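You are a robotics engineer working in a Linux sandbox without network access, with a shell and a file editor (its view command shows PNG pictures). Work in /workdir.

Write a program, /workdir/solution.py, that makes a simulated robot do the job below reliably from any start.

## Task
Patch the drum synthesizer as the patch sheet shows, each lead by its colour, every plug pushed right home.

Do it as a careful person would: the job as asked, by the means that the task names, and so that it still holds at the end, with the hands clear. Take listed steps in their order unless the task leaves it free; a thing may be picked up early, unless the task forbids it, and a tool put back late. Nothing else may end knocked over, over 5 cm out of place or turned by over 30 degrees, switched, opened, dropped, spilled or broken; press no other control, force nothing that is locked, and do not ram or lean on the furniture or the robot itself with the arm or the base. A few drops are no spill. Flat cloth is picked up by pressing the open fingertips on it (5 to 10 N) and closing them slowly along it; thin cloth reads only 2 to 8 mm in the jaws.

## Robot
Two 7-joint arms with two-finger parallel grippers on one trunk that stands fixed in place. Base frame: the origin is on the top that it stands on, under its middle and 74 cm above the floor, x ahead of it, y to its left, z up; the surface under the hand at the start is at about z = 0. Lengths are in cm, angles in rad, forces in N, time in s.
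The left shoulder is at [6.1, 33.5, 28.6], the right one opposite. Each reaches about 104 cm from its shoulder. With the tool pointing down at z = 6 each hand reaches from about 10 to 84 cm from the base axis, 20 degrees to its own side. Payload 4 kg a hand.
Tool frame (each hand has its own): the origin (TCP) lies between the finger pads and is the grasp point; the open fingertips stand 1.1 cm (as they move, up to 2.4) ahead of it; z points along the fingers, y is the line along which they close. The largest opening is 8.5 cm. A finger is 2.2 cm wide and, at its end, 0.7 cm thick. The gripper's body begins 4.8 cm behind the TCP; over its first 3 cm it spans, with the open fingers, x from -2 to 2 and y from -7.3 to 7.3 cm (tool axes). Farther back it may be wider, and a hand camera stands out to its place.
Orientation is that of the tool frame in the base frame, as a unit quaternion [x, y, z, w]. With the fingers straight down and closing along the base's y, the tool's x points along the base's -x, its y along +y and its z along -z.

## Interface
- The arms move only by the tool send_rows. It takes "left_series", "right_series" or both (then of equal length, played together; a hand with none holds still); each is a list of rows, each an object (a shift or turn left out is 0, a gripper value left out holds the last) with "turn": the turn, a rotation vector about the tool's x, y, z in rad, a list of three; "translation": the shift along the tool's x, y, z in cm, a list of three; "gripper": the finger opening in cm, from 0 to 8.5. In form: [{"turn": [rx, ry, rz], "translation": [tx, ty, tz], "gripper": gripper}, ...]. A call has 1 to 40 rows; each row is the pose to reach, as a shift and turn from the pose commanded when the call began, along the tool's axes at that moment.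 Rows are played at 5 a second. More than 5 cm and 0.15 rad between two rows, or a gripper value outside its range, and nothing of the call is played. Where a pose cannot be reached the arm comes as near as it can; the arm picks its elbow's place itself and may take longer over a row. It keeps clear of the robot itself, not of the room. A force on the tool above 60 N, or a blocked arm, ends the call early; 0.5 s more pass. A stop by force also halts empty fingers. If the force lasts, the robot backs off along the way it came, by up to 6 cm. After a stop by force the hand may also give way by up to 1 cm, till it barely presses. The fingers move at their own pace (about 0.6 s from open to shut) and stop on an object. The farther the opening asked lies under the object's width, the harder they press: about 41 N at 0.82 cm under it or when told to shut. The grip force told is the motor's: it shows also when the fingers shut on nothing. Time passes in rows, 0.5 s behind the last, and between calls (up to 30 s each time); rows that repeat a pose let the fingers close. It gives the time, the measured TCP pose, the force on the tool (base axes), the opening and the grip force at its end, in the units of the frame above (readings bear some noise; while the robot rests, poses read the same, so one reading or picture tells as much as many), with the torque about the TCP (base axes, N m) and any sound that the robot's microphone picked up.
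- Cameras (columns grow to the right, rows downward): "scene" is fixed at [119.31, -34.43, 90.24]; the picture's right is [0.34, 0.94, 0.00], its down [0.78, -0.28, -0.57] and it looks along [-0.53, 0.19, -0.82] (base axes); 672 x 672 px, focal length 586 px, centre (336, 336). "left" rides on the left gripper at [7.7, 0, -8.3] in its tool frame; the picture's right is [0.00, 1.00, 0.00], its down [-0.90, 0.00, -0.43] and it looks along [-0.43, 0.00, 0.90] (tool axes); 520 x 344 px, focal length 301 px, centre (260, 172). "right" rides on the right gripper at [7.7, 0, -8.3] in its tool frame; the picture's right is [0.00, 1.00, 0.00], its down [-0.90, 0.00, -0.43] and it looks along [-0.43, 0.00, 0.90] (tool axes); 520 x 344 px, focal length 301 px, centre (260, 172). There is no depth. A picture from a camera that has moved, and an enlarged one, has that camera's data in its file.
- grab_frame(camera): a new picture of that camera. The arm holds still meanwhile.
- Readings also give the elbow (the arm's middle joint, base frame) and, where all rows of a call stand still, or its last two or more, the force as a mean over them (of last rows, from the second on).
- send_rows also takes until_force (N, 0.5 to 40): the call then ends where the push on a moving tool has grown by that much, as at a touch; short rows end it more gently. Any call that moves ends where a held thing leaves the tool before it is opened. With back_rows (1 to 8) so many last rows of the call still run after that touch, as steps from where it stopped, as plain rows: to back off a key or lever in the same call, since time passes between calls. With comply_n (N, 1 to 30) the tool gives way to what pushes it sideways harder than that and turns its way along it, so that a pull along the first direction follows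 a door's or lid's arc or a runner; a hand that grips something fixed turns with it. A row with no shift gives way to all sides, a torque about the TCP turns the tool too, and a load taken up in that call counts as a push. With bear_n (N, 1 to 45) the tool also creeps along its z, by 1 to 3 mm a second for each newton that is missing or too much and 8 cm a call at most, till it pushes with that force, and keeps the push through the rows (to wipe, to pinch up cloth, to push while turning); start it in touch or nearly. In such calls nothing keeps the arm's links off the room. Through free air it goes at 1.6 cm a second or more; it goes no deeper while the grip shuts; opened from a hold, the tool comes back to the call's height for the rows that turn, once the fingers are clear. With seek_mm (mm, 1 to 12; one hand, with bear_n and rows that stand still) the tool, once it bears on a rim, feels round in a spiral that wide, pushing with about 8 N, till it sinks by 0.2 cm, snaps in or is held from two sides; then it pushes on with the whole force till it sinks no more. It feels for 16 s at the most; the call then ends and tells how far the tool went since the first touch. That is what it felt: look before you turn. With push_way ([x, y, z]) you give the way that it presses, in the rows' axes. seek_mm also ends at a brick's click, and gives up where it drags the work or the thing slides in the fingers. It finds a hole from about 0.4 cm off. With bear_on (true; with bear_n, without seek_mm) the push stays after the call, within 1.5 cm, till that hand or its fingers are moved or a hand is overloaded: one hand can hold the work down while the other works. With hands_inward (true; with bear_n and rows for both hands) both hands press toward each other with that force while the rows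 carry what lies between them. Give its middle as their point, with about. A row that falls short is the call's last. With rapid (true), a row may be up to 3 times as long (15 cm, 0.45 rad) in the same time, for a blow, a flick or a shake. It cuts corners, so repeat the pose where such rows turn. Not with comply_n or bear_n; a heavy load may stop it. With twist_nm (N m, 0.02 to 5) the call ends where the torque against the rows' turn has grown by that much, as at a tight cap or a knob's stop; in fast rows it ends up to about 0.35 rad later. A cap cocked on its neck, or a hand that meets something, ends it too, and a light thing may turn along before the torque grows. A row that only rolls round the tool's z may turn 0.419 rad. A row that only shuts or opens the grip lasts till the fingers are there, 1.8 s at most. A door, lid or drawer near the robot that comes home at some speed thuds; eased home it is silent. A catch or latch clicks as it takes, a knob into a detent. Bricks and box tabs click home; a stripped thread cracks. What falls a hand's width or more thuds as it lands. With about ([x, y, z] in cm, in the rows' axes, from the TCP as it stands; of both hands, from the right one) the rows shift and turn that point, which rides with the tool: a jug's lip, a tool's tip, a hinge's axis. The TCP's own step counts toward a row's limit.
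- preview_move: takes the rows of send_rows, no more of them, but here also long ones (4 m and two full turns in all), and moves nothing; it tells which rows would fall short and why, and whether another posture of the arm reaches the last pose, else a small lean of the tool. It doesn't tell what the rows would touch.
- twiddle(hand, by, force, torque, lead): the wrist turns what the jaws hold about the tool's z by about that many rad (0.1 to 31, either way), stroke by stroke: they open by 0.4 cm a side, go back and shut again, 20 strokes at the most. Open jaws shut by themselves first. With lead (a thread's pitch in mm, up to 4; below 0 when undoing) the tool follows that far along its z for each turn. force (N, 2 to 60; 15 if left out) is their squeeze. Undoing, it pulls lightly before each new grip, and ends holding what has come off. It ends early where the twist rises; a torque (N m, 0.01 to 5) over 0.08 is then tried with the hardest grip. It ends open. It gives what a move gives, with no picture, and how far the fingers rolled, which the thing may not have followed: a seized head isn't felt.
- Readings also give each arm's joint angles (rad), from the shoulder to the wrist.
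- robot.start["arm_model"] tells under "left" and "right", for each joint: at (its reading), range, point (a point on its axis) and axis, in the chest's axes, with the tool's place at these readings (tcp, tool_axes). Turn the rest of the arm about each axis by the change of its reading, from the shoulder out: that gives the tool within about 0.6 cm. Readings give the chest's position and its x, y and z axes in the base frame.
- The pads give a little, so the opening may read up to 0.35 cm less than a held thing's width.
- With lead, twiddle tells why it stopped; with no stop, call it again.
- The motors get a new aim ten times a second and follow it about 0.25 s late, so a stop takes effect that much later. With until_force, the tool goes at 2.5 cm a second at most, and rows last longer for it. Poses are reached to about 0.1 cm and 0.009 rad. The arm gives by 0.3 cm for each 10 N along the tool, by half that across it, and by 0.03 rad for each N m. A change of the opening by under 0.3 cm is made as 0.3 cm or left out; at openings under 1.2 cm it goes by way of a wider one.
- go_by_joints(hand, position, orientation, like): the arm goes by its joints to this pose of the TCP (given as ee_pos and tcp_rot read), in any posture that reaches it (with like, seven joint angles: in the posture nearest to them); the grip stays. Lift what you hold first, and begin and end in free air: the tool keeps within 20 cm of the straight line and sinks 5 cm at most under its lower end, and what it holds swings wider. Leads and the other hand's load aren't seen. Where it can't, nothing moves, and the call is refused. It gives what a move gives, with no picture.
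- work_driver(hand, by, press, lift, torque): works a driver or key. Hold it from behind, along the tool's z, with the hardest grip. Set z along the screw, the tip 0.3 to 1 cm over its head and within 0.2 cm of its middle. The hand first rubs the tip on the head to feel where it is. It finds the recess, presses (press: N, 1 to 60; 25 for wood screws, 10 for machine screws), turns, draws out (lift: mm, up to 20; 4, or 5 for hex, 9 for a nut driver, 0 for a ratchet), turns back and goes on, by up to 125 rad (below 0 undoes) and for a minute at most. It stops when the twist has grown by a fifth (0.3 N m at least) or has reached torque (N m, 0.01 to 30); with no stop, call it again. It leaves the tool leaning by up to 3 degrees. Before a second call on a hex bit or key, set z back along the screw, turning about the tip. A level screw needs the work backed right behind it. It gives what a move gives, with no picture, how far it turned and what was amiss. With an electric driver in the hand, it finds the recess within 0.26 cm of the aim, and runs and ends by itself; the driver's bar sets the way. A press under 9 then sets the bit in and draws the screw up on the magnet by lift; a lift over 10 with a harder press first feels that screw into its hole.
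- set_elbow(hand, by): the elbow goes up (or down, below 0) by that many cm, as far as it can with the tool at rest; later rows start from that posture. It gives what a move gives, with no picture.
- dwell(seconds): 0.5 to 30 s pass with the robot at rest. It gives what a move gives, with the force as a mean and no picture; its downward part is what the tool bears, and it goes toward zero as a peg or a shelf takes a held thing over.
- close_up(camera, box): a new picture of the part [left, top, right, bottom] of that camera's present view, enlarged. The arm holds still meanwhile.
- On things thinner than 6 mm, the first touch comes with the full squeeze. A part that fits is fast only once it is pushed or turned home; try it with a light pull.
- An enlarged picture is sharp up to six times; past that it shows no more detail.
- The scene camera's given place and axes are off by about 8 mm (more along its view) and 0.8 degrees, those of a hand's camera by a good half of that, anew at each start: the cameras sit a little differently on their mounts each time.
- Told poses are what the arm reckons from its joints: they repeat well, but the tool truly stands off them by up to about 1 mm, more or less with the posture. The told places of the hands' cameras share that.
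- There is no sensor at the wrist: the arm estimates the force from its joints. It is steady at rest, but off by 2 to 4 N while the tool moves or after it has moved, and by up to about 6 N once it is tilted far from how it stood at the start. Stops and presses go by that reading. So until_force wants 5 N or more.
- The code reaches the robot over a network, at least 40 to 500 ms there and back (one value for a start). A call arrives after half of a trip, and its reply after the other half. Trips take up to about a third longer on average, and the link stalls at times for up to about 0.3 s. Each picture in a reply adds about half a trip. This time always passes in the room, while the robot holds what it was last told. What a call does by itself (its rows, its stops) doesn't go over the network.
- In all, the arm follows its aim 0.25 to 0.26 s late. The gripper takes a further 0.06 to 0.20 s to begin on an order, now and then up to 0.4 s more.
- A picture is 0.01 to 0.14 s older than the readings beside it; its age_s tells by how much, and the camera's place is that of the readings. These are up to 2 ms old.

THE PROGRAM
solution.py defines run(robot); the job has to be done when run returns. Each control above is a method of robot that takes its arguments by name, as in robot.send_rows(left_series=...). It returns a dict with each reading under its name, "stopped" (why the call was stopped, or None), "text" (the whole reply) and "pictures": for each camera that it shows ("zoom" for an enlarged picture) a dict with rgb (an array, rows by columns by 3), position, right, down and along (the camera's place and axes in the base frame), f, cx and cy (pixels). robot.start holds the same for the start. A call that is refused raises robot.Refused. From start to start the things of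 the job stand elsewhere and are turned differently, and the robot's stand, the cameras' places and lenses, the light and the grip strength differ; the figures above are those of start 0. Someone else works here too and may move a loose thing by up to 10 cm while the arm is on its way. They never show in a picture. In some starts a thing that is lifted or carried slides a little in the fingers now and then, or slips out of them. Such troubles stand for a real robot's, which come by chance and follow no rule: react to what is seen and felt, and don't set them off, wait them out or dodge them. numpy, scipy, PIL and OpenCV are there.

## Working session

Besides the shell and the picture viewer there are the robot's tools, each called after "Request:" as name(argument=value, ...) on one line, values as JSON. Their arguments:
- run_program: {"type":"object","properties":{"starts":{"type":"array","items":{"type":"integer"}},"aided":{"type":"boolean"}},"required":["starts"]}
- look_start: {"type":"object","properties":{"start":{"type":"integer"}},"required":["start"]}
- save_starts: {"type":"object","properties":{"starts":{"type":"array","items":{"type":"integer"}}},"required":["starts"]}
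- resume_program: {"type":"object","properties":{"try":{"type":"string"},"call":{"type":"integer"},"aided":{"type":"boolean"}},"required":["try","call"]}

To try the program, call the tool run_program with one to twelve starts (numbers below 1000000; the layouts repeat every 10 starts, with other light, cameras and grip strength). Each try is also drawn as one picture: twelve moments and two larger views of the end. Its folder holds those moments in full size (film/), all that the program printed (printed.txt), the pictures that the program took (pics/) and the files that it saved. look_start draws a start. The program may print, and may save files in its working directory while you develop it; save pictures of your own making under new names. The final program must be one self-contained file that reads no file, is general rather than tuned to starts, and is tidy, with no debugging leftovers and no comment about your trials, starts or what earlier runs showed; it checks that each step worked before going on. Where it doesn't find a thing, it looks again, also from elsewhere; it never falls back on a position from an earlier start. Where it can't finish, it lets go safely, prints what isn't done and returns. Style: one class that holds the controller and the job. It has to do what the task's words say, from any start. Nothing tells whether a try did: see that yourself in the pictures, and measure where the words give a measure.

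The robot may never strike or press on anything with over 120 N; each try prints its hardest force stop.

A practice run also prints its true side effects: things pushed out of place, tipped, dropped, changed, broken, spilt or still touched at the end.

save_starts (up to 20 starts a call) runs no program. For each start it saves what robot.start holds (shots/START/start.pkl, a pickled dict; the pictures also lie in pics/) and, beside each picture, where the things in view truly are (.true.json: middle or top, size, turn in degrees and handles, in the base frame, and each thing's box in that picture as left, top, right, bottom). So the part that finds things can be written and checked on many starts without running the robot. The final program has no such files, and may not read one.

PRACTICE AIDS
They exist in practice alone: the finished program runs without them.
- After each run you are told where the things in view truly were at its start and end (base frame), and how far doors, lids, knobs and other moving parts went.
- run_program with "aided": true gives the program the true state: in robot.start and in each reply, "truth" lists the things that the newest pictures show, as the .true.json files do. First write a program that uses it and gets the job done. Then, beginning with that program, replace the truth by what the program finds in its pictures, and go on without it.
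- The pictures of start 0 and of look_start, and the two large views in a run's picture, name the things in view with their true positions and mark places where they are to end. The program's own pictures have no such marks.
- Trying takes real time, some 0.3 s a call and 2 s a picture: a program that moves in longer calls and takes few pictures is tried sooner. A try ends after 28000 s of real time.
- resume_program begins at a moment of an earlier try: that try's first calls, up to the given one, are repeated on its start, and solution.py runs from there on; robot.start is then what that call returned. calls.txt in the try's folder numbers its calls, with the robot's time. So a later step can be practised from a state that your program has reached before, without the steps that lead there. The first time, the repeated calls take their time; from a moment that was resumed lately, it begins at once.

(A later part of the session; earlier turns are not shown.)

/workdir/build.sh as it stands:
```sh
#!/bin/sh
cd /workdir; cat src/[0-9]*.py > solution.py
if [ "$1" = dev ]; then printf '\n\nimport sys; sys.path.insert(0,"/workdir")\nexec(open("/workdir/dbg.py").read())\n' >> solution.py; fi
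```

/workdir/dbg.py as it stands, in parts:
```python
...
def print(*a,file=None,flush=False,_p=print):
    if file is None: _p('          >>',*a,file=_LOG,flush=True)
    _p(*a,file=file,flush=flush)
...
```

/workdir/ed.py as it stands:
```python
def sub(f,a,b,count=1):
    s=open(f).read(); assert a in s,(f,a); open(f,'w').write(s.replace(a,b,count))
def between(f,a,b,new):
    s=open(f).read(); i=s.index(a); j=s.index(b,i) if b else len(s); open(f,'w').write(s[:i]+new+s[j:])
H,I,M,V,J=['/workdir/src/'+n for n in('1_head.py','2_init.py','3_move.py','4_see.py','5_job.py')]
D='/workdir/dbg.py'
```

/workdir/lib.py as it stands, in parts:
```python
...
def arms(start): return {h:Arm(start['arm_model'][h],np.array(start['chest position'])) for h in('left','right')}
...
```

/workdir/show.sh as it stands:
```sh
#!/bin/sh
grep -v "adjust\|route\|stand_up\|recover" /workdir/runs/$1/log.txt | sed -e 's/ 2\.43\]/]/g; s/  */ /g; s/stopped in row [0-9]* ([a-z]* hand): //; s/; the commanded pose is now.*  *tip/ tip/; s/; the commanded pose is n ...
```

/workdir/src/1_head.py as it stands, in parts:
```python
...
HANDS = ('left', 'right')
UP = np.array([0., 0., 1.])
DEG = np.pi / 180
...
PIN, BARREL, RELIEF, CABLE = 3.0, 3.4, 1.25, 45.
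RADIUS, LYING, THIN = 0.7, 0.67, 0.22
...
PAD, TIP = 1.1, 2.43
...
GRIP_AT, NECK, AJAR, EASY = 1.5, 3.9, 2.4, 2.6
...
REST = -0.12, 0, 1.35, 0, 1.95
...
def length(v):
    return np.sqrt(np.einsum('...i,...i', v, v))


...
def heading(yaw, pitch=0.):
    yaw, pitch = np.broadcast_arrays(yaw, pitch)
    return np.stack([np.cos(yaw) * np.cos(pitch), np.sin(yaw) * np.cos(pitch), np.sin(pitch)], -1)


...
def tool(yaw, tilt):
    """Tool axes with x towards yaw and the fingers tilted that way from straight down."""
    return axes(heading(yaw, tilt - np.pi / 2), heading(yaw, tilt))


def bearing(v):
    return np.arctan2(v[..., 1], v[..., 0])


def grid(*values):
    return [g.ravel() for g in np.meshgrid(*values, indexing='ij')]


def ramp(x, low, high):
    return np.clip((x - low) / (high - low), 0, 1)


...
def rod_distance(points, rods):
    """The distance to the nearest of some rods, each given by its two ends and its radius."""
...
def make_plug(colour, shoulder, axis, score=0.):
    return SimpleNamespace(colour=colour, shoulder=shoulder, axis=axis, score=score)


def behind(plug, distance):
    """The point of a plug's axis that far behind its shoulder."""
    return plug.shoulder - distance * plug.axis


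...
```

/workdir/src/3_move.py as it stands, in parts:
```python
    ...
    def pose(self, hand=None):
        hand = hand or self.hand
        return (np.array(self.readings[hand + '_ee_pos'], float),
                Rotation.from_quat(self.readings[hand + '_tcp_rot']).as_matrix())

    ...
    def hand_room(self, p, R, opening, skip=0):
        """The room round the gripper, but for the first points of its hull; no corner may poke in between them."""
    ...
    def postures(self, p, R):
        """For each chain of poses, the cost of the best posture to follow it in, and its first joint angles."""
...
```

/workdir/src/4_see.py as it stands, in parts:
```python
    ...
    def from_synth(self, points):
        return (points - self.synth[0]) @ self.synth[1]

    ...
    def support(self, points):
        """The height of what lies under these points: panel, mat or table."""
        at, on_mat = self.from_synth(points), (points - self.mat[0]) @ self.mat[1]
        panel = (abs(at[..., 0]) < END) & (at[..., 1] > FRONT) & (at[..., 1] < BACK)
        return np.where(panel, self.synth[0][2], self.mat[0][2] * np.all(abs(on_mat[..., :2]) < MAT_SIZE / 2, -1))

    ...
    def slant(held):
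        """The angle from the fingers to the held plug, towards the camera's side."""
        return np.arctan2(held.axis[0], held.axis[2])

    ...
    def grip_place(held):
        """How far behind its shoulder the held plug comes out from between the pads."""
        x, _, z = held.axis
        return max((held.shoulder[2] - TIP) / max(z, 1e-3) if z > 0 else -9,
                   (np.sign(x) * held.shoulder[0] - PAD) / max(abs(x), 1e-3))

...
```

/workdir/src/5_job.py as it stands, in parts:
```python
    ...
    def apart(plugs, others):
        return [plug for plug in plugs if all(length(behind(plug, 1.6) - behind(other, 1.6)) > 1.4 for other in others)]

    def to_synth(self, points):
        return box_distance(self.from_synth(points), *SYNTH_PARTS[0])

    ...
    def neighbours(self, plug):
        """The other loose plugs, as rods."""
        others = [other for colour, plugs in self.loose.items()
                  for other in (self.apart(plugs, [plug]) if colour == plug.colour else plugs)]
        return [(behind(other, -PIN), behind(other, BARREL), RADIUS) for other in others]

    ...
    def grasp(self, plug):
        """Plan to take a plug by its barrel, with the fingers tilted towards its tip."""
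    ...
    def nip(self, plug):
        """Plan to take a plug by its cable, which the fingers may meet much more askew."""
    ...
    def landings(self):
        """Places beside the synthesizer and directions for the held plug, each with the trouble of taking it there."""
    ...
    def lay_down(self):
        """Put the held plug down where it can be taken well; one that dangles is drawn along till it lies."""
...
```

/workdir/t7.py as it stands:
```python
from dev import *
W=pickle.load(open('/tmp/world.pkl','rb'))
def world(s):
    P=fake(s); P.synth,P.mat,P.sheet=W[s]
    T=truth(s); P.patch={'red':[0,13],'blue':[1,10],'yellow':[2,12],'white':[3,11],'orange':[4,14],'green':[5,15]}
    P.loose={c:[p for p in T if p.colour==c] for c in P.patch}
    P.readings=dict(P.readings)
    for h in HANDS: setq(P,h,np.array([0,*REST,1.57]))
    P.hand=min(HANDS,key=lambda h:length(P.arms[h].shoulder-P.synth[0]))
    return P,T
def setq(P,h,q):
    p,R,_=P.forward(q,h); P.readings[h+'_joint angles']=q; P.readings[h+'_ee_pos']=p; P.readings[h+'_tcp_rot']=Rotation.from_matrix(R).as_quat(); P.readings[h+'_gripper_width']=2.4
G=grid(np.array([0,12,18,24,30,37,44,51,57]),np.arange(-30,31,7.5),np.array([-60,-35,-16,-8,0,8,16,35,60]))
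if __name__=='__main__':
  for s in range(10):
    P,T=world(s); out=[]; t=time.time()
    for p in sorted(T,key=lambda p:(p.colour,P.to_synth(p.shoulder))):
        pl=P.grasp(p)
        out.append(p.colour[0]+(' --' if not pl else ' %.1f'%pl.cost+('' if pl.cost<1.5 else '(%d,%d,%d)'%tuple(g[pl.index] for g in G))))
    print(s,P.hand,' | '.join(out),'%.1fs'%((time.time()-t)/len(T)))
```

```bash
cd /workdir && python3 - <<'EOF'
from ed import *
between(J,"    def landings(self):","    def lay_down(self):",'''    def landings(self):
        """Places beside the synthesizer and directions for the held plug, each with the trouble of taking it there."""
        x, y, yaw = grid((-54, -50, -46, -42, 12, 17, 22), (-10, -4, 2, 8), np.arange(0, 360, 24) * DEG)
        place = self.mat[0] + np.column_stack([x, y, 0 * x]) @ self.mat[1].T
        place[:, 2] = self.support(place)
        retake = np.full(len(place), 7.)
        for tilt in (30 * DEG, 48 * DEG):
            R = tool(yaw, tilt)
            p = place + UP - TIP * R[:, :, 2]
            gap, chains = self.hand_room(p, R, AJAR), np.stack([p + 11 * UP, p + 2 * heading(yaw)], 1)
            retake = np.minimum(retake, self.postures(chains, R[:, None])[0] + 1.5 * ramp(gap, 4, 0.5) + 7 * (gap < 0.5))
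        leads = [(tip, tip + 4 * (rear - tip), radius) for tip, rear, radius in self.neighbours(self.held)]
        cost = (retake + 0.12 * length(place - self.pose()[0]) + 2 * ramp(rod_distance(place, leads), 5, 1)
                + 3 * ramp(length(place - self.arms[self.hand].shoulder), 88, 100)
                + self.setbacks[self.held.colour] * self.rng.random(len(place)))
        if self.anchor is not None:
            cost += np.where(length(place - self.anchor) > CABLE - 8, np.inf, 1 - np.cos(yaw - bearing(place - self.anchor)))
        return place, yaw, cost

''')
EOF
cat > t20.py <<'EOF'
from dev import *
from t7 import world,setq
class Done(Exception): pass
def stop(plan): raise Done(plan)
for s in (1,9,4,7,8,0,6):
    P,T=world(s); out=[]
    for p0 in sorted(T,key=lambda p:(p.colour,P.to_synth(p.shoulder))):
      p=p0; d='%s%s@%.0f'%(p.colour[0],P.from_synth(p.shoulder)[:2].round(),(bearing(p.axis)-P.yaw(P.synth))/DEG%360); t=time.time()
      P.loose[p.colour]=P.apart(P.loose[p.colour],[p])
      for n in range(4):
        for h in HANDS: setq(P,h,np.array([0,*REST,1.57]))
        P.held=None; pl=P.grasp(p)
        if pl and pl.cost<EASY: d+=' GRASP %.1f'%pl.cost; break
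        p.cable=behind(p,BARREL+RELIEF+np.arange(13.)[:,None]); p.cable[:,2]=P.support(p.cable)+np.interp(np.arange(13),(0,5),(0.67,0.22))
        pl=P.nip(p)
        if not pl: d+=' NONE'; break
        f=pl.R[:,0]; d+=' nip c%.1f t%.0f k%.0f d%.0f'%(pl.cost,np.arcsin(f[2])/DEG,((bearing(f)-bearing(p.axis))/DEG+180)%360-180,P.grip_place(pl.held))
        setq(P,P.hand,pl.q); P.held=pl.held; P.travel=stop
        try: P.lay_down()
        except Done as e: l=e.args[0]
        if not l: d+=' NOLAY'; break
        a=heading(bearing(l.R[:,0])+np.pi*(P.slant(P.held)<0)); sh=l.places[1]+TIP*l.R[:,2]+P.grip_place(P.held)*a; sh[2]=P.support(sh)+LYING
        p=make_plug(p.colour,sh,a)
        d+=' -> %s@%.0f t%.0f c%.1f'%(P.from_synth(sh)[:2].round(),(bearing(a)-P.yaw(P.synth))/DEG%360,np.arcsin(l.R[2,0])/DEG,l.cost)
      P.loose[p.colour].append(p0)
      if p is not p0 or 'GRASP' not in d: out.append(d+' %.1fs'%(time.time()-t))
    print(s,'\n  '.join(out))
EOF
./build.sh && timeout 550 python3 t20.py
```

```text
1 b[ 45. -11.]@270 nip c1.7 t60 k20 d7 -> [38.  1.]@324 t54 c3.6 GRASP 0.5 0.7s
  o[-39.   1.]@244 nip c2.2 t50 k-40 d7 -> [-40.   8.]@180 t50 c4.8 GRASP 0.8 0.9s
  r[-22.   6.]@270 nip c4.2 t30 k-60 d10 -> [-28. -10.]@156 t30 c5.6 GRASP 0.4 0.9s
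  r[-27.   6.]@270 nip c4.2 t40 k-60 d8 -> [-32.  -9.]@156 t40 c5.4 GRASP 0.4 1.0s
  w[-37.  16.]@262 nip c6.0 t60 k-130 d7 -> [27.  6.]@252 t54 c11.1 GRASP 1.0 1.3s
  w[-41.  17.]@262 nip c8.2 t60 k-110 d7 -> [-26.  -5.]@324 t31 c11.6 nip c3.9 t40 k-180 d7 -> [-26.  -5.]@324 t40 c8.7 nip c3.9 t40 k180 d7 -> [-26.  -5.]@324 t40 c8.7 nip c3.9 t40 k180 d7 -> [-26.  -5.]@324 t40 c8.7 4.1s
  y[ 20. -11.]@270 nip c3.3 t60 k-30 d7 -> [27.  0.]@252 t54 c3.9 GRASP 1.2 0.7s
9 b[ 46. -11.]@270 nip c1.7 t60 k20 d7 -> [39.  0.]@324 t54 c4.6 GRASP 0.6 0.7s
  o[-23.   9.]@272 nip c4.5 t40 k-60 d7 -> [-28. -10.]@156 t40 c6.4 GRASP 0.4 0.9s
  o[-27.   9.]@272 nip c4.6 t40 k-140 d7 -> [27.  6.]@252 t40 c10.7 GRASP 1.0 1.1s
  r[-23.  -3.]@280 nip c8.4 t20 k-130 d7 -> [34.  7.]@348 t-9 c9.8 GRASP 0.5 1.1s
  r[-27.  -3.]@278 nip c3.8 t40 k-60 d7 -> [-28. -10.]@156 t40 c4.8 GRASP 0.4 0.9s
  w[-35.  -7.]@276 nip c5.1 t50 k-70 d7 -> [-32. -11.]@180 t33 c4.4 GRASP 0.5 1.2s
  w[-39.  -7.]@276 nip c6.8 t60 k-120 d7 -> [-25. -12.]@324 t54 c9.9 nip c4.0 t40 k-170 d7 -> [-25. -12.]@324 t40 c8.9 nip c4.0 t40 k-170 d7 -> [-25. -12.]@324 t40 c8.9 nip c4.0 t40 k-170 d7 -> [-25. -12.]@324 t40 c8.9 3.5s
4 o[-32.   7.]@296 nip c4.3 t60 k-50 d12 -> [33.  7.]@322 t43 c10.3 GRASP 0.4 1.0s
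  o[-36.   6.]@294 nip c5.1 t40 k-70 d7 -> [-36.   7.]@226 t40 c5.4 GRASP 1.0 1.3s
  r[-21.   7.]@270 nip c0.9 t20 k0 d7 -> [33.  1.]@298 t20 c7.6 GRASP 0.4 0.7s
  w[-24.  -3.]@300 nip c5.1 t40 k-60 d15 -> [33. -5.]@298 t23 c9.3 GRASP 0.4 1.2s
  w[-28.  -5.]@300 nip c5.9 t50 k-60 d7 -> [-36.  -5.]@226 t50 c5.2 GRASP 0.8 1.2s
7 r[-18.   7.]@270 nip c0.8 t20 k10 d7 -> [-27.   6.]@274 t20 c4.0 nip c0.8 t30 k0 d7 -> [-27.   6.]@274 t30 c3.5 nip c0.8 t30 k0 d7 -> [-27.   6.]@274 t30 c3.5 nip c0.8 t30 k0 d7 -> [-27.   6.]@274 t30 c3.5 2.9s
8 y[ 20. -10.]@270 nip c5.2 t60 k-60 d7 -> [ 32. -11.]@226 t54 c3.1 GRASP 0.9 0.8s
0 y[ 20. -12.]@270 nip c3.4 t60 k-30 d7 -> [ 32. -12.]@225 t54 c3.4 GRASP 0.9 0.7s
6 y[ 20. -11.]@270 nip c3.4 t60 k-40 d7 -> [ 31. -12.]@224 t54 c3.2 GRASP 0.9 0.6s
```

```bash
cd /workdir && python3 - <<'EOF'
from ed import *
sub(J,"cost = (retake + 0.12 *","cost = (2 * retake + 0.12 *")
EOF
./build.sh && timeout 550 python3 t20.py | cut -c1-170 && ./build.sh dev
```

```text
1 b[ 45. -11.]@270 nip c1.7 t60 k20 d7 -> [38.  1.]@324 t54 c4.0 GRASP 0.5 0.6s
  o[-39.   1.]@244 nip c2.2 t50 k-40 d7 -> [-40.   8.]@180 t50 c5.0 GRASP 0.8 0.9s
  r[-22.   6.]@270 nip c4.2 t30 k-60 d10 -> [-28. -10.]@156 t30 c7.0 GRASP 0.4 0.8s
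  r[-27.   6.]@270 nip c4.2 t40 k-60 d8 -> [-32.  -9.]@156 t40 c6.1 GRASP 0.4 0.9s
  w[-37.  16.]@262 nip c6.0 t60 k-130 d7 -> [27.  6.]@252 t54 c12.0 GRASP 1.0 1.3s
  w[-41.  17.]@262 nip c8.2 t60 k-110 d7 -> [27.  6.]@252 t54 c12.7 GRASP 1.0 1.6s
  y[ 20. -11.]@270 nip c3.3 t60 k-30 d7 -> [27.  0.]@252 t54 c4.3 GRASP 1.2 0.8s
9 b[ 46. -11.]@270 nip c1.7 t60 k20 d7 -> [34.  1.]@348 t26 c5.0 GRASP 0.5 0.6s
  o[-23.   9.]@272 nip c4.5 t40 k-60 d7 -> [-28. -10.]@156 t40 c8.0 GRASP 0.4 0.8s
  o[-27.   9.]@272 nip c4.6 t40 k-140 d7 -> [34.  8.]@13 t-17 c11.4 GRASP 0.4 1.1s
  r[-23.  -3.]@280 nip c8.4 t20 k-130 d7 -> [34.  8.]@13 t-9 c10.5 GRASP 0.4 1.1s
  r[-27.  -3.]@278 nip c3.8 t40 k-60 d7 -> [-28. -10.]@156 t40 c6.4 GRASP 0.4 0.9s
  w[-35.  -7.]@276 nip c5.1 t50 k-70 d7 -> [-32. -11.]@180 t33 c5.2 GRASP 0.5 1.1s
  w[-39.  -7.]@276 nip c6.8 t60 k-120 d7 -> [33.  9.]@60 t54 c12.9 GRASP 0.5 1.4s
4 o[-32.   7.]@296 nip c4.3 t60 k-50 d12 -> [33.  7.]@322 t43 c10.7 GRASP 0.4 1.1s
  o[-36.   6.]@294 nip c5.1 t40 k-70 d7 -> [-36.   7.]@226 t40 c5.7 GRASP 1.0 1.4s
  r[-21.   7.]@270 nip c0.9 t20 k0 d7 -> [33.  1.]@298 t20 c8.1 GRASP 0.4 0.7s
  w[-24.  -3.]@300 nip c5.1 t40 k-60 d15 -> [33. -5.]@298 t23 c9.6 GRASP 0.4 1.0s
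  w[-28.  -5.]@300 nip c5.9 t50 k-60 d7 -> [-36.  -5.]@226 t50 c5.7 GRASP 0.8 1.0s
7 r[-18.   7.]@270 nip c0.8 t20 k10 d7 -> [-27.   6.]@274 t20 c4.1 nip c0.8 t30 k0 d7 -> [-27.   6.]@274 t30 c3.5 nip c0.8 t30 k0 d7 -> [-27.   6.]@274 t30 c3.5 nip c0.8 
8 y[ 20. -10.]@270 nip c5.2 t60 k-60 d7 -> [ 32. -11.]@226 t54 c3.6 GRASP 0.9 0.8s
0 y[ 20. -12.]@270 nip c3.4 t60 k-30 d7 -> [ 32. -12.]@225 t54 c4.0 GRASP 0.9 0.9s
6 y[ 20. -11.]@270 nip c3.4 t60 k-40 d7 -> [ 31. -12.]@224 t54 c3.7 GRASP 0.9 0.8s
```

Request:
run_program(starts=[30,31,34,39], aided=true)

```text
start 30: the program ran to its end; ended at 1823 s after 1023 calls; force stops 0; side effects: none; picture: runs/020_start30/film.png
truly, at the start (base frame, cm): red jack lead middle [68.1, -39.9, 0.3]; red jack plug middle [80.9, -32.0, 0.7], turned 134.0 degrees; red jack plug middle [78.0, -28.9, 0.7], turned 134.0 degrees; blue jack lead middle [25.0, 13.7, 1.4]; blue jack plug middle [37.0, 22.7, 1.8], turned 135.0 degrees; blue jack plug middle [34.0, 25.7, 1.8], turned 135.0 degrees; yellow jack lead middle [39.1, -0.5, 1.4]; yellow jack plug middle [51.1, 8.5, 1.8], turned 135.0 degrees; yellow jack plug middle [48.2, 11.5, 1.8], turned 135.0 degrees; white jack lead middle [75.3, -40.8, 0.8]; white jack plug middle [89.7, -37.2, 0.7], turned 112.0 degrees; white jack plug middle [88.1, -33.3, 0.7], turned 112.0 degrees; orange jack lead middle [61.2, -58.5, 0.3]; orange jack plug middle [71.3, -47.4, 0.7], turned 146.0 degrees; orange jack plug middle [67.9, -45.1, 0.7], turned 146.0 degrees; green jack lead middle [32.1, 6.6, 1.4]
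truly, at the end (base frame, cm): red jack lead middle [61.6, -20.5, 9.2]; red jack plug middle [56.7, -8.2, 7.5], turned -150.0 degrees; red jack plug middle [65.4, -26.2, 7.5], turned 8.0 degrees; blue jack lead middle [65.0, -21.0, 10.4]; blue jack plug middle [64.7, -16.3, 7.5], turned -163.0 degrees; blue jack plug middle [62.8, -23.5, 7.9], turned -75.0 degrees; yellow jack lead middle [57.5, -15.0, 9.0]; yellow jack plug middle [60.1, -20.8, 7.9], turned 95.0 degrees; yellow jack plug middle [59.4, -10.9, 7.5], turned -150.0 degrees; white jack lead middle [64.0, -22.0, 8.6]; white jack plug middle [57.5, -18.1, 7.5], turned 153.0 degrees; white jack plug middle [62.0, -13.6, 7.5], turned -164.0 degrees; orange jack lead middle [62.5, -10.5, 8.3]; orange jack plug middle [54.0, -5.5, 7.5], turned -153.0 degrees; orange jack plug middle [54.8, -15.4, 7.5], turned -114.0 degrees; green jack lead middle [45.9, -10.9, 8.8]
truly, parts that move: drum synthesizer volume knob turns from 0 (shut) to 270 (open) degrees: 130 at the start, 130 to 130 on the way, 130 at the end
g ('yellow',): the arm fell short
g ('yellow',): the arm fell short
g ('green',): the arm fell short
g ('green',): the plug has to be taken anew
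g ('green',): the arm fell short
g ('white',): the arm fell short
g ('red',): the arm fell short
g ('red',): the arm fell short
g ('orange',): the arm fell short
g ('blue',): the arm fell short
g ('blue',): the arm fell short
g (10, 'blue'): the arm fell short
g (14, 'orange'): the arm fell short
g (11, 'white'): the arm fell short
g (2, 'yellow'): the arm fell short
g (0, 'red'): the arm fell short
g (3, 'white'): the arm fell short
g (4, 'orange'): the arm fell short
g (13, 'red'): the arm fell short
g (15, 'green'): the arm fell short
g (5, 'green'): the arm fell short
g (1, 'blue'): the arm fell short
g (12, 'yellow'): the arm fell short
g (1, 'blue'): the arm fell short
g (12, 'yellow'): the arm fell short
g (4, 'orange'): the arm fell short
g (2, 'yellow'): the arm fell short
g (13, 'red'): the arm fell short
g (15, 'green'): the arm fell short
g (14, 'orange'): the arm fell short
g (11, 'white'): the arm fell short
g (3, 'white'): the arm fell short
g (0, 'red'): the arm fell short
g (5, 'green'): the arm fell short
g (10, 'blue'): the arm fell short
All leads are patched.

start 31: the program ran to its end; ended at 1338 s after 733 calls; force stops 0; side effects: none; picture: runs/020_start31/film.png
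truly, at the start (base frame, cm): red jack lead middle [84.6, 5.4, 0.4]; red jack plug middle [86.9, 20.3, 0.7], turned 179.0 degrees; red jack plug middle [82.7, 20.2, 0.7], turned 179.0 degrees; blue jack lead middle [17.9, 23.2, 1.4]; blue jack plug middle [20.1, 38.0, 1.8], turned 180.0 degrees; blue jack plug middle [15.9, 38.1, 1.8], turned 180.0 degrees; yellow jack lead middle [37.9, 23.1, 1.4]; yellow jack plug middle [40.1, 37.9, 1.8], turned 180.0 degrees; yellow jack plug middle [35.9, 37.9, 1.8], turned 180.0 degrees; white jack lead middle [96.4, -5.0, 0.3]; white jack plug middle [100.9, 9.3, 0.7], turned 171.0 degrees; white jack plug middle [96.8, 10.0, 0.7], turned 171.0 degrees; orange jack lead middle [89.7, 13.9, 0.3]; orange jack plug middle [98.7, 25.0, 0.7], turned 153.0 degrees; orange jack plug middle [96.0, 28.3, 0.7], turned 149.0 degrees; green jack lead middle [27.9, 23.1, 1.4]
truly, at the end (base frame, cm): red jack lead middle [68.9, 32.0, 9.7]; red jack plug middle [55.8, 29.9, 7.5], turned 140.0 degrees; red jack plug middle [74.7, 23.4, 7.5], turned -96.0 degrees; blue jack lead middle [62.6, 21.3, 13.3]; blue jack plug middle [67.2, 29.8, 7.5], turned 180.0 degrees; blue jack plug middle [70.9, 23.4, 7.5], turned -120.0 degrees; yellow jack lead middle [64.7, 20.0, 11.5]; yellow jack plug middle [67.1, 23.4, 7.5], turned 86.0 degrees; yellow jack plug middle [59.6, 29.8, 7.5], turned 179.0 degrees; white jack lead middle [68.6, 29.7, 10.0]; white jack plug middle [63.4, 29.8, 7.5], turned -14.0 degrees; white jack plug middle [63.3, 23.4, 7.5], turned -89.0 degrees; orange jack lead middle [59.8, 27.3, 9.7]; orange jack plug middle [52.0, 29.9, 7.5], turned 16.0 degrees; orange jack plug middle [59.5, 23.5, 7.5], turned 90.0 degrees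; green jack lead middle [49.5, 19.7, 11.0]
truly, parts that move: drum synthesizer tempo knob turns from 0 (shut) to 270 (open) degrees: 100 at the start, 100 to 100 on the way, 100 at the end; drum synthesizer tune knob turns from 0 (shut) to 270 (open) degrees: 160 at the start, 160 to 160 on the way, 160 at the end; drum synthesizer decay knob turns from 0 (shut) to 270 (open) degrees: 70 at the start, 70 to 70 on the way, 70 at the end; drum synthesizer volume knob turns from 0 (shut) to 270 (open) degrees: 130 at the start, 130 to 130 on the way, 130 at the end
g ('red',): the arm fell short
g ('white',): the arm fell short
g ('white',): the plug has to be taken anew
g ('orange',): the arm fell short
g ('orange',): the arm fell short
g ('green',): the arm fell short
g ('green',): the arm fell short
g ('blue',): the arm fell short
g ('blue',): the arm fell short
All leads are patched.

start 34: the program ran to its end; ended at 1355 s after 843 calls; force stops 0; side effects: none; picture: runs/020_start34/film.png
truly, at the start (base frame, cm): red jack lead middle [70.8, -63.3, 0.3]; red jack plug middle [82.8, -54.3, 0.7], turned 135.0 degrees; red jack plug middle [79.8, -51.3, 0.7], turned 135.0 degrees; blue jack lead middle [37.3, -1.3, 1.4]; blue jack plug middle [49.4, 7.5, 1.8], turned 134.0 degrees; blue jack plug middle [46.5, 10.5, 1.8], turned 134.0 degrees; yellow jack lead middle [51.2, -15.7, 1.4]; yellow jack plug middle [63.4, -6.9, 1.8], turned 134.0 degrees; yellow jack plug middle [60.4, -3.9, 1.8], turned 134.0 degrees; white jack lead middle [87.8, -61.5, 0.3]; white jack plug middle [94.0, -47.6, 0.7], turned 164.0 degrees; white jack plug middle [89.8, -46.8, 0.7], turned 164.0 degrees; orange jack lead middle [84.5, -74.2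, 0.4]; orange jack plug middle [91.8, -61.1, 0.7], turned 159.0 degrees; orange jack plug middle [87.9, -59.5, 0.7], turned 160.0 degrees; green jack lead middle [44.3, -8.5, 1.4]
truly, at the end (base frame, cm): red jack lead middle [79.3, -43.0, 7.2]; red jack plug middle [76.4, -53.8, 1.0], turned -92.0 degrees; red jack plug middle [72.2, -24.9, 7.5], turned -79.0 degrees; blue jack lead middle [75.1, -43.3, 9.8]; blue jack plug middle [79.5, -33.6, 7.9], turned -140.0 degrees; blue jack plug middle [77.1, -40.6, 7.5], turned -109.0 degrees; yellow jack lead middle [80.7, -32.4, 8.7]; yellow jack plug middle [74.6, -27.8, 7.5], turned -134.0 degrees; yellow jack plug middle [74.6, -37.7, 7.5], turned 39.0 degrees; white jack lead middle [76.2, -26.7, 11.0]; white jack plug middle [77.1, -30.7, 7.5], turned -20.0 degrees; white jack plug middle [72.2, -34.8, 7.5], turned -110.0 degrees; orange jack lead middle [74.3, -32.5, 12.7]; orange jack plug middle [69.7, -31.9, 7.5], turned -70.0 degrees; orange jack plug middle [69.7, -22.0, 7.6], turned -16.0 degrees; green jack lead middle [68.5, -28.5, 9.2]
g ('red',): the arm fell short
g ('yellow',): the plug has to be taken anew
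g ('yellow',): the arm fell short
g ('yellow',): the arm fell short
g ('green',): the arm fell short
g ('green',): the arm fell short
g ('blue',): the arm fell short
g (5, 'green'): the arm fell short
g (12, 'yellow'): the arm fell short
g (10, 'blue'): the arm fell short
g (0, 'red'): the arm fell short
g (15, 'green'): the arm fell short
g (2, 'yellow'): the arm fell short
g (13, 'red'): the arm fell short
g ('blue',): the arm fell short
g ('white',): the fingers did not close on the cable
g ('white',): the arm fell short
g ('orange',): the arm fell short
g ('orange',): the arm fell short

start 39: the program ran to its end; ended at 1349 s after 796 calls; force stops 0; side effects: none; picture: runs/020_start39/film.png
truly, at the start (base frame, cm): red jack lead middle [89.1, 15.0, 0.3]; red jack plug middle [89.0, 29.8, 0.7], turned -172.0 degrees; red jack plug middle [84.8, 29.5, 0.7], turned -171.0 degrees; blue jack lead middle [17.7, 23.5, 1.4]; blue jack plug middle [19.8, 38.3, 1.8], turned -180.0 degrees; blue jack plug middle [15.6, 38.3, 1.8], turned -180.0 degrees; yellow jack lead middle [37.8, 23.5, 1.4]; yellow jack plug middle [39.8, 38.4, 1.8], turned -180.0 degrees; yellow jack plug middle [35.6, 38.4, 1.8], turned -180.0 degrees; white jack lead middle [100.3, 18.7, 0.3]; white jack plug middle [101.2, 33.7, 0.7], turned -175.0 degrees; white jack plug middle [97.0, 33.4, 0.7], turned -175.0 degrees; orange jack lead middle [87.3, 3.2, 0.4]; orange jack plug middle [88.9, 18.1, 0.7], turned -178.0 degrees; orange jack plug middle [84.6, 18.0, 0.7], turned -178.0 degrees; green jack lead middle [27.8, 23.5, 1.4]
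truly, at the end (base frame, cm): red jack lead middle [63.1, 21.2, 9.6]; red jack plug middle [74.6, 24.2, 7.5], turned 61.0 degrees; red jack plug middle [55.6, 30.5, 7.5], turned -132.0 degrees; blue jack lead middle [65.7, 21.1, 12.2]; blue jack plug middle [67.0, 30.6, 7.5], turned -180.0 degrees; blue jack plug middle [70.8, 24.2, 7.5], turned -30.0 degrees; yellow jack lead middle [59.3, 20.9, 9.0]; yellow jack plug middle [67.0, 24.1, 7.6], turned 90.0 degrees; yellow jack plug middle [59.4, 30.5, 7.5], turned -180.0 degrees; white jack lead middle [58.9, 22.8, 10.8]; white jack plug middle [63.2, 24.2, 7.5], turned 136.0 degrees; white jack plug middle [63.2, 30.5, 7.5], turned -135.0 degrees; orange jack lead middle [59.8, 32.4, 9.0]; orange jack plug middle [51.8, 30.5, 7.5], turned 94.0 degrees; orange jack plug middle [59.4, 24.1, 7.5], turned -73.0 degrees; green jack lead middle [50.0, 20.3, 10.5]
g ('yellow',): the arm fell short
g ('yellow',): the arm fell short
g ('orange',): the arm fell short
g ('orange',): the arm fell short
g ('red',): the arm fell short
g ('red',): the plug has to be taken anew
g ('white',): the arm fell short
g ('white',): the plug has to be taken anew
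g ('white',): the arm fell short
g ('green',): the arm fell short
g ('blue',): the arm fell short
All leads are patched.
```

```bash
cd /workdir && ./brief.sh 020_start30 020_start31 | cut -c1-330
```

```text
## 020_start30 REST REST 
34#23 yellow0 (26,-12)@270 g0.2 b63/1.3 b63/1.4 b22/1.5 J12@345 b23/1.5 t6:-1.0 B32:-1.79 SNAP45 !!the arm fell short 
94#63 yellow1 (20,-12)@278 g2.6 b85/1.4 b89/1.4 b46/1.5 b46/1.5 J2@0 b54/1.5 t6:-0.0 B15:-0.91 B32:-1.86 SNAP45 !!the arm fell short t15 REST t10 TRACK moved [ 0. -0. 0.] 0.0 STOCK 2 2 
194#128 green2 (31,-12)@270 g0.2 b62/1.4 b62/1.5 b24/1.6 J15@345 b25/1.8 t6:-1.2 B32:-1.98 SNAP45 !!the arm fell short 
258#170 green3 (38,-12)@326 g0.4 b56/1.1 b55/1.1 b21/1.5 J5@345 b14/1.4 t6:0.2 B15:-0.52 b19/1.6 b20/1.6 J5@15 b21/1.7 B32:-2.55 B45:-3.43 b27/1.1 B45:-4.47 b22/2.5 b23/2.4 J5@0 b23/2.5 !!the plug has to be taken anew LAY_DOWN t7:-6.3 REST TRACK moved [0. 0. 0.] 0.0 STOCK 3 3 
415#266 green3 (32,2)@34 g0.4 b65/1.3 b65/1.4 b28/1.6 J5@0 b24/1.6 t6:0.1 B15:-1.16 B32:-1.84 SNAP45 !!the arm fell short 
482#312 white4 (-35,-8)@247 g0.1 b50/1.1 b52/1.1 b17/1.1 J11@330 b9/1.1 t6:0.2 B15:-0.45 b7/1.0E0.7 b14/1.0 J11@330 b8/1.1 t6:0.2 B15:-0.40 b10/1.1 b16/1.1 J11@330 b10/1.0 t6:0.1 B15:-1.42 B32:-1.97 SNAP45 !!the arm fell short 
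634#396 white5 (-33,-7)@202/-9 g0.1 b64/1.1 b66/1.0 b21/1.1 J3@330 b23/1.0 t6:0.2 SNAP15 
704#439 red6 (-24,-4)@270 g0.2 b62/1.3 b62/1.4 b22/1.4 J0@135 b27/1.5 t6:-1.1 B32:-1.94 SNAP45 !!the arm fell short 
780#484 red7 (-29,-7)@226/-9 g0.3 b66/1.2 b68/1.3 b27/1.3 J13@345 b32/1.4 t6:-0.1 B15:-1.68 B32:-1.97 SNAP45 !!the arm fell short REST TRACK moved [0.03 0.01 0. ] 0.0 STOCK 8 8 
861#537 orange8 (-28,14)@281 g0.1 b60/1.2 b60/1.3 b21/1.3 J4@15 b18/1.2 t6:-0.8 B32:-0.86 SNAP45 
929#582 orange9 (-32,2)@200/-9 g0.2 b61/1.2 b62/1.1 b20/1.2 J14@345 b20/1.2 t6:-0.8 B32:-1.59 SNAP45 !!the arm fell short 
1005#629 blue10 (41,-12)@270 g0.3 b63/1.3 b66/1.4 b21/1.5 J10@330 b23/1.7 t6:-1.0 B32:-1.82 B45:-2.45 b7/1.5E1.5 B45:-4.20 t16:-4.2 B32:-4.23 SNAP45 !!the arm fell short 
1090#685 blue11 (24,-13)@346 g0.6 b66/1.5 b68/1.6 b25/1.8 J1@330 b20/1.8 t6:-0.6 B15:-1.60 B32:-2.25 B45:-3.23 b26/1.2E0.8 B45:-4.57 t16:-4.4 B32:-4.52 B45:-5.31 b40/1.5E1.5 B45:-4.86 !!the arm fell short REST TRACK moved [-0.09 -0.09 0. ] -0.5 PRESS J10@346 B45:None !!the arm fell short PRESS J14@16 B45:None !!the arm fell shor
## 020_start31 REST REST 
27#23 red0 (-21,6)@270 NIP3.0 k-43 nipped w0.33 LAY_DOWN (-28,-9)@148 g0.2 b51/1.4 b51/1.3 b18/1.2 J0@300 b18/1.1 t6:0.0 SNAP15 
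141#74 red1 (-31,3)@214 g0.3 b51/1.1 b55/0.9 b20/1.1 J13@270 b17/1.0 t6:-0.4 B15:-1.63 B32:-2.36 SNAP45 !!the arm fell short 
222#120 white2 (-36,16)@260 NIP5.8 k-128 nipped w0.33 LAY_DOWN (22,8)@212 g0.8 b65/1.3 b66/1.2 b29/1.1 J3@270 b27/1.3 t6:-0.9 B32:-1.02 B45:-3.13 b24/0.7 SNAP45 !!the arm fell short 
361#196 white3 NONE REST (-6,19)@90/-38 g1.0 b47/1.4 b52/1.2 b10/1.0 J11@270 b-6/1.5 !!the plug has to be taken anew LAY_DOWN t7:-6.2 REST STOP:heard None thud [-2.1 -5.6 31.6] w2.44 THUD TRACK moved [ 0.02 -0.03 0. ] 0.0 STOCK 3 3 
476#258 white3 (-20,-3)@90 NIP2.1 k117 nipped w0.36 LAY_DOWN (-27,-13)@127 g0.5 b56/1.2 b51/1.1 b10/0.9 J11@300 b10/0.8 t6:-0.3 SNAP15 
606#317 orange4 (-36,-1)@227 NIP1.0 nipped w0.33 LAY_DOWN (-34,-9)@116 g1.7 k30 b47/1.4 b47/1.6 b11/1.4 J4@270 b12/1.5 t6:-0.1 B15:-1.83 B32:-2.40 B45:-3.68 b10/0.4 B45:-4.41 t16:-4.2 B32:-4.38 SNAP45 !!the arm fell short 
763#393 orange5 (-24,-11)@186/-9 g0.4 b60/1.3 b61/1.2 b20/1.2 J14@330 b25/1.3 t6:-1.2 B32:-1.88 SNAP45 !!the arm fell short REST TRACK moved [-0. -0.01 0. ] 0.0 STOCK 6 6 
851#445 yellow6 (26,-12)@270 g0.4 b49/1.4 b48/1.4 b19/1.4 J12@270 b14/1.4 t6:0.1 SNAP15 
918#482 yellow7 (20,-12)@281 g2.7 b82/1.7 b83/1.6 b53/1.8 b53/1.8 J2@270 b54/1.9 t6:-0.1 B15:-1.99 SNAP32 
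1011#535 green8 (31,-12)@270 g0.8 b46/1.2 b46/1.2 b16/1.3 J15@315 b17/1.4 t6:-0.9 B32:-1.93 SNAP45 !!the arm fell short 
1079#576 green9 (37,-12)@324 g0.5 b47/1.2 b49/1.2 b12/1.3 J5@255 b12/1.4 t6:-1.0 B32:-1.80 SNAP45 !!the arm fell short REST TRACK moved [ 0. -0.01 0. ] 0.0 STOCK 10 10 
1155#627 blue10 (41,-12)@269 g2.0 b36/1.4 b37/1.4 b13/1.4 J10@270 b12/1.4 t6:-1.1 B32:-1.80 SNAP45 !!the arm fell short 
1223#671 blue11 (31,-11)@1/-11 g0.5 b55/1.4 b55/1.3 b12/1.2 J1@285 b13/1.4 t6:-0.1 B15:-1.87 B32:-2.57 SNAP45 !!the arm fell short REST TRACK moved [ 0.01 -0.01 0. ] 0.0 STOCK 12 12 REST !!All leads are patched. REST REST END 12 {'red': 1, 'orange': 2, 'yellow': 0, 'green': 2, 'blue': 2, 'white': 0} cpu 43
```

```bash
cd /workdir && ./brief.sh 020_start34 020_start39 | cut -c1-330; ./show.sh 020_start30 190 | sed -n 8,24p
```

```text
## 020_start34 REST REST 
31#23 red0 (-26,7)@271 g0.2 b61/1.4 b64/1.4 b24/1.4 J0@346 b25/1.4 t6:-0.1 SNAP15 
88#61 red1 (-25,5)@223 g0.8 b68/1.6 b68/1.7 b29/1.7 J13@346 b29/1.7 B32:-2.70 SNAP45 !!the arm fell short 
156#107 yellow2 (26,-12)@270 g0.2 b64/1.4 b66/1.5 b24/1.5 J12@346 b24/1.5 t6:-1.0 B32:-1.57 B45:-1.96 b25/1.4 B45:-4.59 t16:1.4 b39/3.1E2.5 !!the plug has to be taken anew LAY_DOWN FORCE 23 after leap [15. -6. 8.] FORCE 13 after leap [ 4. -4. 11.] t6 TRACK moved [0.65 2.3 0. ] 1.0 
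242#166 yellow2 (21,-12)@283 g1.9 b88/1.5 b89/1.5 b52/1.6 b52/1.6 J12@135 b51/1.6 t6:-0.1 B15:-1.84 B32:-2.00 SNAP45 !!the arm fell short REST STOP:heard None thud [14.3 11.1 37.1] w2.39 THUD TRACK moved [-0. -0. 0.] 0.0 STOCK 3 3 
339#227 yellow3 (24,6)@25 g2.2 b70/1.5 b71/1.3 t15:-1.5 b24/1.7 J2@360 b24/1.8 t6:0.1 B15:-0.95 B32:-0.99 B45:-2.70 b20/1.1 B45:-3.86 t16:-3.8 B32:-3.91 SNAP45 !!the arm fell short 
426#288 green4 (30,-10)@269 g0.2 b61/1.5 b61/1.5 b22/1.5 J15@345 b24/1.7 B32:-2.65 SNAP45 !!the arm fell short 
494#331 green5 (37,-9)@328 g0.2 b64/1.3 b64/1.4 b28/1.5 J5@360 b29/1.5 t6:-1.1 B32:-1.73 SNAP45 !!the arm fell short REST TRACK moved [-0.12 -0.07 0. ] -0.5 STOCK 6 6 
562#381 blue6 (40,-10)@271 g0.2 b63/1.4 b64/1.6 b25/1.6 J10@0 b26/1.6 t6:-1.1 B32:-1.71 B45:-3.00 b54/1.1E2.0 B45:-3.49 t16:-3.3 B32:-3.48 B45:-4.72 b56/1.0E2.1 B45:-4.17 !!the arm fell short REST TRACK moved [ 0.01 -0.01 0. ] 0.3 PRESS J5@15 B45:None !!the arm fell short PRESS J12@105 B45:None !!the arm fell short PRESS J10@90 
825#526 blue7 NONE REST (21,-3)@332/-40 g0.9 b52/1.2 b50/1.2 b22/1.4 J1@345 b23/1.3 t6:0.1 B15:-1.83 B32:-2.25 SNAP45 !!the arm fell short REST TRACK moved [0. 0.03 0. ] 0.0 STOCK 8 8 
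935#594 white8 (-26,-1)@299 NIP1.9 k-57 !!the fingers did not close on the cable 
966#613 white8 (-26,-1)@298 g2.9 b46/1.5 b38/1.6E0.8 b5/1.4 J3@30 b6/1.4 t6:0.1 SNAP15 
1030#654 white9 (-28,-1)@197 g0.6 b56/1.2 b56/1.1 STOP:heard None thud tip 13.64 [-22.3 -2.6 15:13.6 THUD b24/1.3 J11@345 b25/1.2 t6:-1.0 B32:-1.64 B45:-2.64 b28/0.5E0.7 B45:-3.82 t16:-3.8 B32:-3.82 SNAP45 !!the arm fell short 
1118#710 orange10 (-42,6)@209 g0.4 b46/1.3 b45/1.5 b24/1.6 J4@90 b25/1.4 B32:-2.18 SNAP45 !!the arm fell short 
1196#756 orange11 (-12,-4)@289 NIP1.5 nipped w0.36 t15:12.9 POP LAY_DOWN FORCE 13 after leap [-32. 8. 10.] t7:-4.6 (-33,9)@215 g0.3 b66/1.3 b67/1.2 TRACK moved [ 2.61 -3.55 0. ] -4.5 b27/1.4 J14@350 b28/1.5 t6:-1.0 B32:-1.71 B45:-2.82 b27/1.3 SNAP45 !!the arm fell short REST TRACK moved [0.02 0. 0. ] 0.0 STOCK 11 11 REST REST EN
## 020_start39 REST REST 
26#25 yellow0 (26,-12)@270 g0.3 b49/1.2 b48/1.2 b24/1.2 J12@270 b25/1.4 t6:-1.1 B32:-1.96 SNAP45 !!the arm fell short 
84#64 yellow1 (21,-12)@281/-9 g1.4 b87/0.5E0.8 b88/1.0E0.8 b16/1.6 J2@270 b18/1.7 t6:-0.9 B32:-1.64 SNAP45 !!the arm fell short REST TRACK moved [ 0.02 -0. 0. ] 0.0 STOCK 2 2 
150#115 orange2 (-23,9)@269 NIP3.2 k-55 nipped w0.32 LAY_DOWN (-29,-11)@148 g0.4 b55/1.3 b59/1.2 b24/1.3 J4@330 b26/1.1 t6:0.0 B15:-1.70 B32:-1.89 SNAP45 !!the arm fell short 
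271#177 orange3 (-28,6)@213/-11 g0.7 b61/1.2 b58/1.2 b48/1.2 b47/1.3 J14@270 b50/1.1 t6:-1.2 B32:-2.16 SNAP45 !!the arm fell short REST TRACK moved [0.01 0. 0. ] 0.0 STOCK 4 4 
362#236 red4 (-24,-2)@280 NIP4.5 k-151 nipped w0.32 LAY_DOWN (28,4)@236/-10 g0.7 b55/1.4 b57/1.5 b17/1.5 J13@270 b18/1.5 B32:-2.56 SNAP45 !!the arm fell short 
486#308 red5 (8,20)@154/-12 g0.7 t7 b54/1.6 b55/1.7 !!the plug has to be taken anew LAY_DOWN t6 REST TRACK moved [ 0.01 -0. 0. ] 0.0 STOCK 5 5 
546#341 red5 (29,13)@144/-11 g1.9 b91/1.3 b91/1.3 b46/1.6E0.6 b52/1.7 J0@285 b54/1.5 t6:-0.0 SNAP15 
623#393 white6 (-36,-7)@275 NIP4.2 k-64 nipped w0.32 LAY_DOWN NONE NONE REST (-40,-10)@157 g0.9 b41/1.1 b38/1.1 b20/1.1 J11@270 b15/1.2 t6:0.1 B15:-0.65 b18/1.1 b19/1.2 J11@270 b20/1.1 t6:-0.8 B32:-1.63 SNAP45 !!the arm fell short 
815#494 white7 (-25,-12)@190/-9 g0.3 b66/1.4 b66/1.4 b35/1.4 J3@270 b49/1.9E1.1 t6:-0.7 B15:-0.87 B32:-0.92 B45:-3.64 b11/-0.3E2.4 b-15/0.1E1.1 !!the plug has to be taken anew LAY_DOWN t7:-4.2 REST STOP:heard None thud [31.9 -5.5 43.1] w2.40 THUD TRACK moved [ 0.01 -0. 0. ] 0.0 STOCK 7 7 
924#550 white7 (19,-12)@197/-18 g1.3 b69/1.4 b70/1.6 b25/1.8 J3@270 b24/1.6 t6:0.0 B15:-1.77 B32:-2.34 SNAP45 !!the arm fell short 
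993#595 green8 (32,-12)@270 g0.9 b48/1.2 b49/1.1 b20/1.1 J15@315 b20/1.0 t6:0.2 SNAP15 
1057#634 green9 (37,-11)@322 g0.2 b51/0.9 b50/1.1 b22/1.1 J5@270 b39/1.2 t6:-0.2 B15:-0.50 b16/1.4 b16/1.5 J5@300 b17/1.5 t6:-1.2 B32:-2.01 SNAP45 !!the arm fell short 
1174#700 blue10 (42,-12)@270 g2.1 b37/1.4 b39/1.4 b21/1.5 J10@270 b22/1.5 t6:-0.2 SNAP15 
1242#742 blue11 (24,-9)@0/-10 g0.4 b64/1.4 b65/1.4 b23/1.7 J1@285 b25/1.7 t6:-0.1 B15:-1.86 B32:-2.45 SNAP45 !!the arm fell short REST !!All leads are patched. REST REST END 12 {'red': 0, 'orange': 2, 'yellow': 2, 'green': 1, 'blue': 1, 'white': 3} cpu 49
72 held b22 s1.46 B[0.37] y0.12 sc0.56 w1.31 | true b24 s1.70 B[0.13] TIPERR [0.01 0.14 -0.17]
72 insert 12 yaw 345 cost 0.4
80 held b23 s1.49 B[0.28] y0.06 sc0.46 w1.31 | true b23 s1.69 B[0.11] TIPERR [0.06 0.1 -0.17]
84 stop touch 6 tip -1.01 [2.7 -3.4 5.8] w1.31
86 bear32 None tip -1.79 [2.7 -3.4 5.] w1.31
87 bear45 None snap tip -2.91 [2.8 -3.4 3.9] w1.31
87 letgo [3. -3. 4.] 345
g ('yellow',): the arm fell short
94 ===== yellow 1 [20.2 -12.4 -4.9]@279,0 s0.95
105 examine [20. -12.3 -4.8]@278,2 s1.17 off 0.2 cable 4 ERR 0.12
105 grasp right cost 2.6 tilt 2 skew 22 roll 0 open 3.5 at 2
116 held b85 s1.39 B[1.1 1.77] y0.06 sc0.58 w1.31 | true b87 s1.38 B[1.1 1.78] TIPERR [0. 0.12 0.1]
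117 held b89 s1.36 B[1.1 1.79] y0.08 sc0.55 w1.31 | true b90 s1.41 B[1.1 1.78] TIPERR [-0.04 0.07 0.06]
134 held b46 s1.46 B[1.1 1.63] y0.10 sc0.59 w1.31 | true b49 s1.39 B[1.1 1.78] TIPERR [-0.11 0.08 0.07]
148 held b46 s1.48 B[1.1 1.54] y0.08 sc0.59 w1.31 | true b49 s1.34 B[1.1 1.84] TIPERR [-0.02 0.08 -0.05]
148 insert 2 yaw 0 cost 1.3
157 held b54 s1.53 B[1.1 1.48] y-0.02 sc0.53 w1.31 | true b49 s1.41 B[1.1 1.74] TIPERR [0.3 0.01 -0.44]
```

```bash
cd /workdir && sed -n 55,66p runs/020_start30/calls.txt | cut -c1-250; ./show.sh 020_start30 140 | awk '$1>=305 && $1<=350'; ./show.sh 020_start30 140 | awk '$1>=1055 && $1<=1260' | grep -v "examine\|grasp"
```

```text
55 86.9 s send_rows
56 88.3 s send_rows
57 90.0 s send_rows
58 90.8 s go_by_joints
59 93.0 s send_rows
60 93.9 s send_rows
61 94.0 s grab_frame
62 94.2 s grab_frame
63 94.5 s close_up
64 98.6 s send_rows
65 100.8 s go_by_joints
66 102.8 s go_by_joints
309 held b14 s1.38 B[0.18] y0.04 sc0.46 w1.31 
313 stop touch 6 tip 0.23 [6.1 3.1 7.] w1.31
316 bear15 SANK tip -0.52 [6.1 3.2 6.2] w1.31
320 held b19 s1.56 B[0.1] y0.03 sc0.45 w1.31 
337 held b20 s1.58 B[0.03] y0.08 sc0.47 w1.31 
337 insert 5 yaw 15 cost 1.1
347 held b21 s1.67 B[-0.08] y-0.02 sc0.46 w1.31 
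1056 held b21 s1.50 B[0.29] y0.08 sc0.52 w1.31 | true b23 s1.81 B[-0.02] TIPERR [0.08 0.06 -0.24]
1056 insert 10 yaw 330 cost 1.4
1064 held b23 s1.71 B[0.05] y0.03 sc0.45 w1.31 | true b22 s1.77 B[0.04] TIPERR [0.01 0.04 -0.07]
1068 stop touch 6 tip -1.04 [-4.9 -3.6 5.9] w1.31
1070 bear32 None tip -1.82 [-4.9 -3.7 5.2] w1.31
1071 bear45 None tip -2.45 [-4.9 -3.7 4.5] w1.31
1071 held b7 s1.52 B[-0.22] y0.06 sc0.37 w1.31 | true b21 s1.77 B[0.04] TIPERR [-1.46 0.1 0.05]
1077 bear45 None tip -4.20 [-4.9 -3.7 4.6] w1.31
1080 stop touch 16 tip -4.21 [-4.9 -3.6 4.6] w1.31
1081 bear32 None tip -4.23 [-4.9 -3.7 4.6] w1.31
1082 bear45 None snap tip -5.31 [-5. -3.6 3.5] w1.31
1082 letgo [-5. -4. 3.] 330
1090 ===== blue 11 [26.9 -12.2 -4.9]@343,0 s1.00
1117 held b66 s1.53 B[0.79] y0.09 sc0.50 w1.36 | true b65 s2.00 B[0.31] TIPERR [0.08 0.04 -0.25]
1119 held b68 s1.55 B[0.71] y0.04 sc0.49 w1.31 | true b65 s2.07 B[0.24] TIPERR [0.08 0. -0.4]
1138 held b25 s1.82 B[0.37] y0.11 sc0.51 w1.31 | true b27 s2.16 B[-0.03] TIPERR [0.13 0.15 -0.25]
1138 insert 1 yaw 330 cost 2.0
1150 held b20 s1.81 B[0.4] y-0.01 sc0.48 w1.31 | true b23 s2.11 B[0.1] TIPERR [-0.05 0.03 -0.18]
1155 stop touch 6 tip -0.61 [-9.2 3. 6.6] w1.31
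1164 bear15 SANK tip -1.60 [-8.7 2.9 5.6] w1.31
1166 bear32 None tip -2.25 [-8.7 2.8 5.] w1.31
1167 bear45 None tip -3.23 [-8.7 2.8 4.] w1.31
1167 held b26 s1.24 B[0.51] y0.07 sc0.40 w1.31 | true b21 s1.51 B[0.06] TIPERR [0.67 0.1 -0.39]
1173 bear45 None tip -4.57 [-8.7 2.8 4.8] w1.31
1176 stop touch 16 tip -4.41 [-8.7 3. 4.9] w1.31
1178 bear32 None tip -4.52 [-8.7 2.9 4.8] w1.36
1179 bear45 None tip -5.31 [-8.7 3. 4.] w1.36
1179 held b40 s1.51 B[0.12] y0.08 sc0.33 w1.36 | true b22 s1.53 B[0.07] TIPERR [1.26 0.09 -0.74]
1185 bear45 None tip -4.86 [-8.7 3. 4.] w1.36
1186 letgo [-9. 3. 4.] 330
1193 rest
1202 TRACK moved [-0.09 -0.09 0.] -0.5
1202 press
1202 insert 10 yaw 346 cost 1.3
1218 bear45 None [-4.5 -3.6 6.3] w0.71
1218 letgo [-5. -4. 6.] 345
1225 press
1225 insert 14 yaw 16 cost 0.7
1243 bear45 None [10.8 -2.9 6.3] w0.71
1243 letgo [11. -3. 6.] 15
1249 press
1249 insert 11 yaw 31 cost 0.9
```

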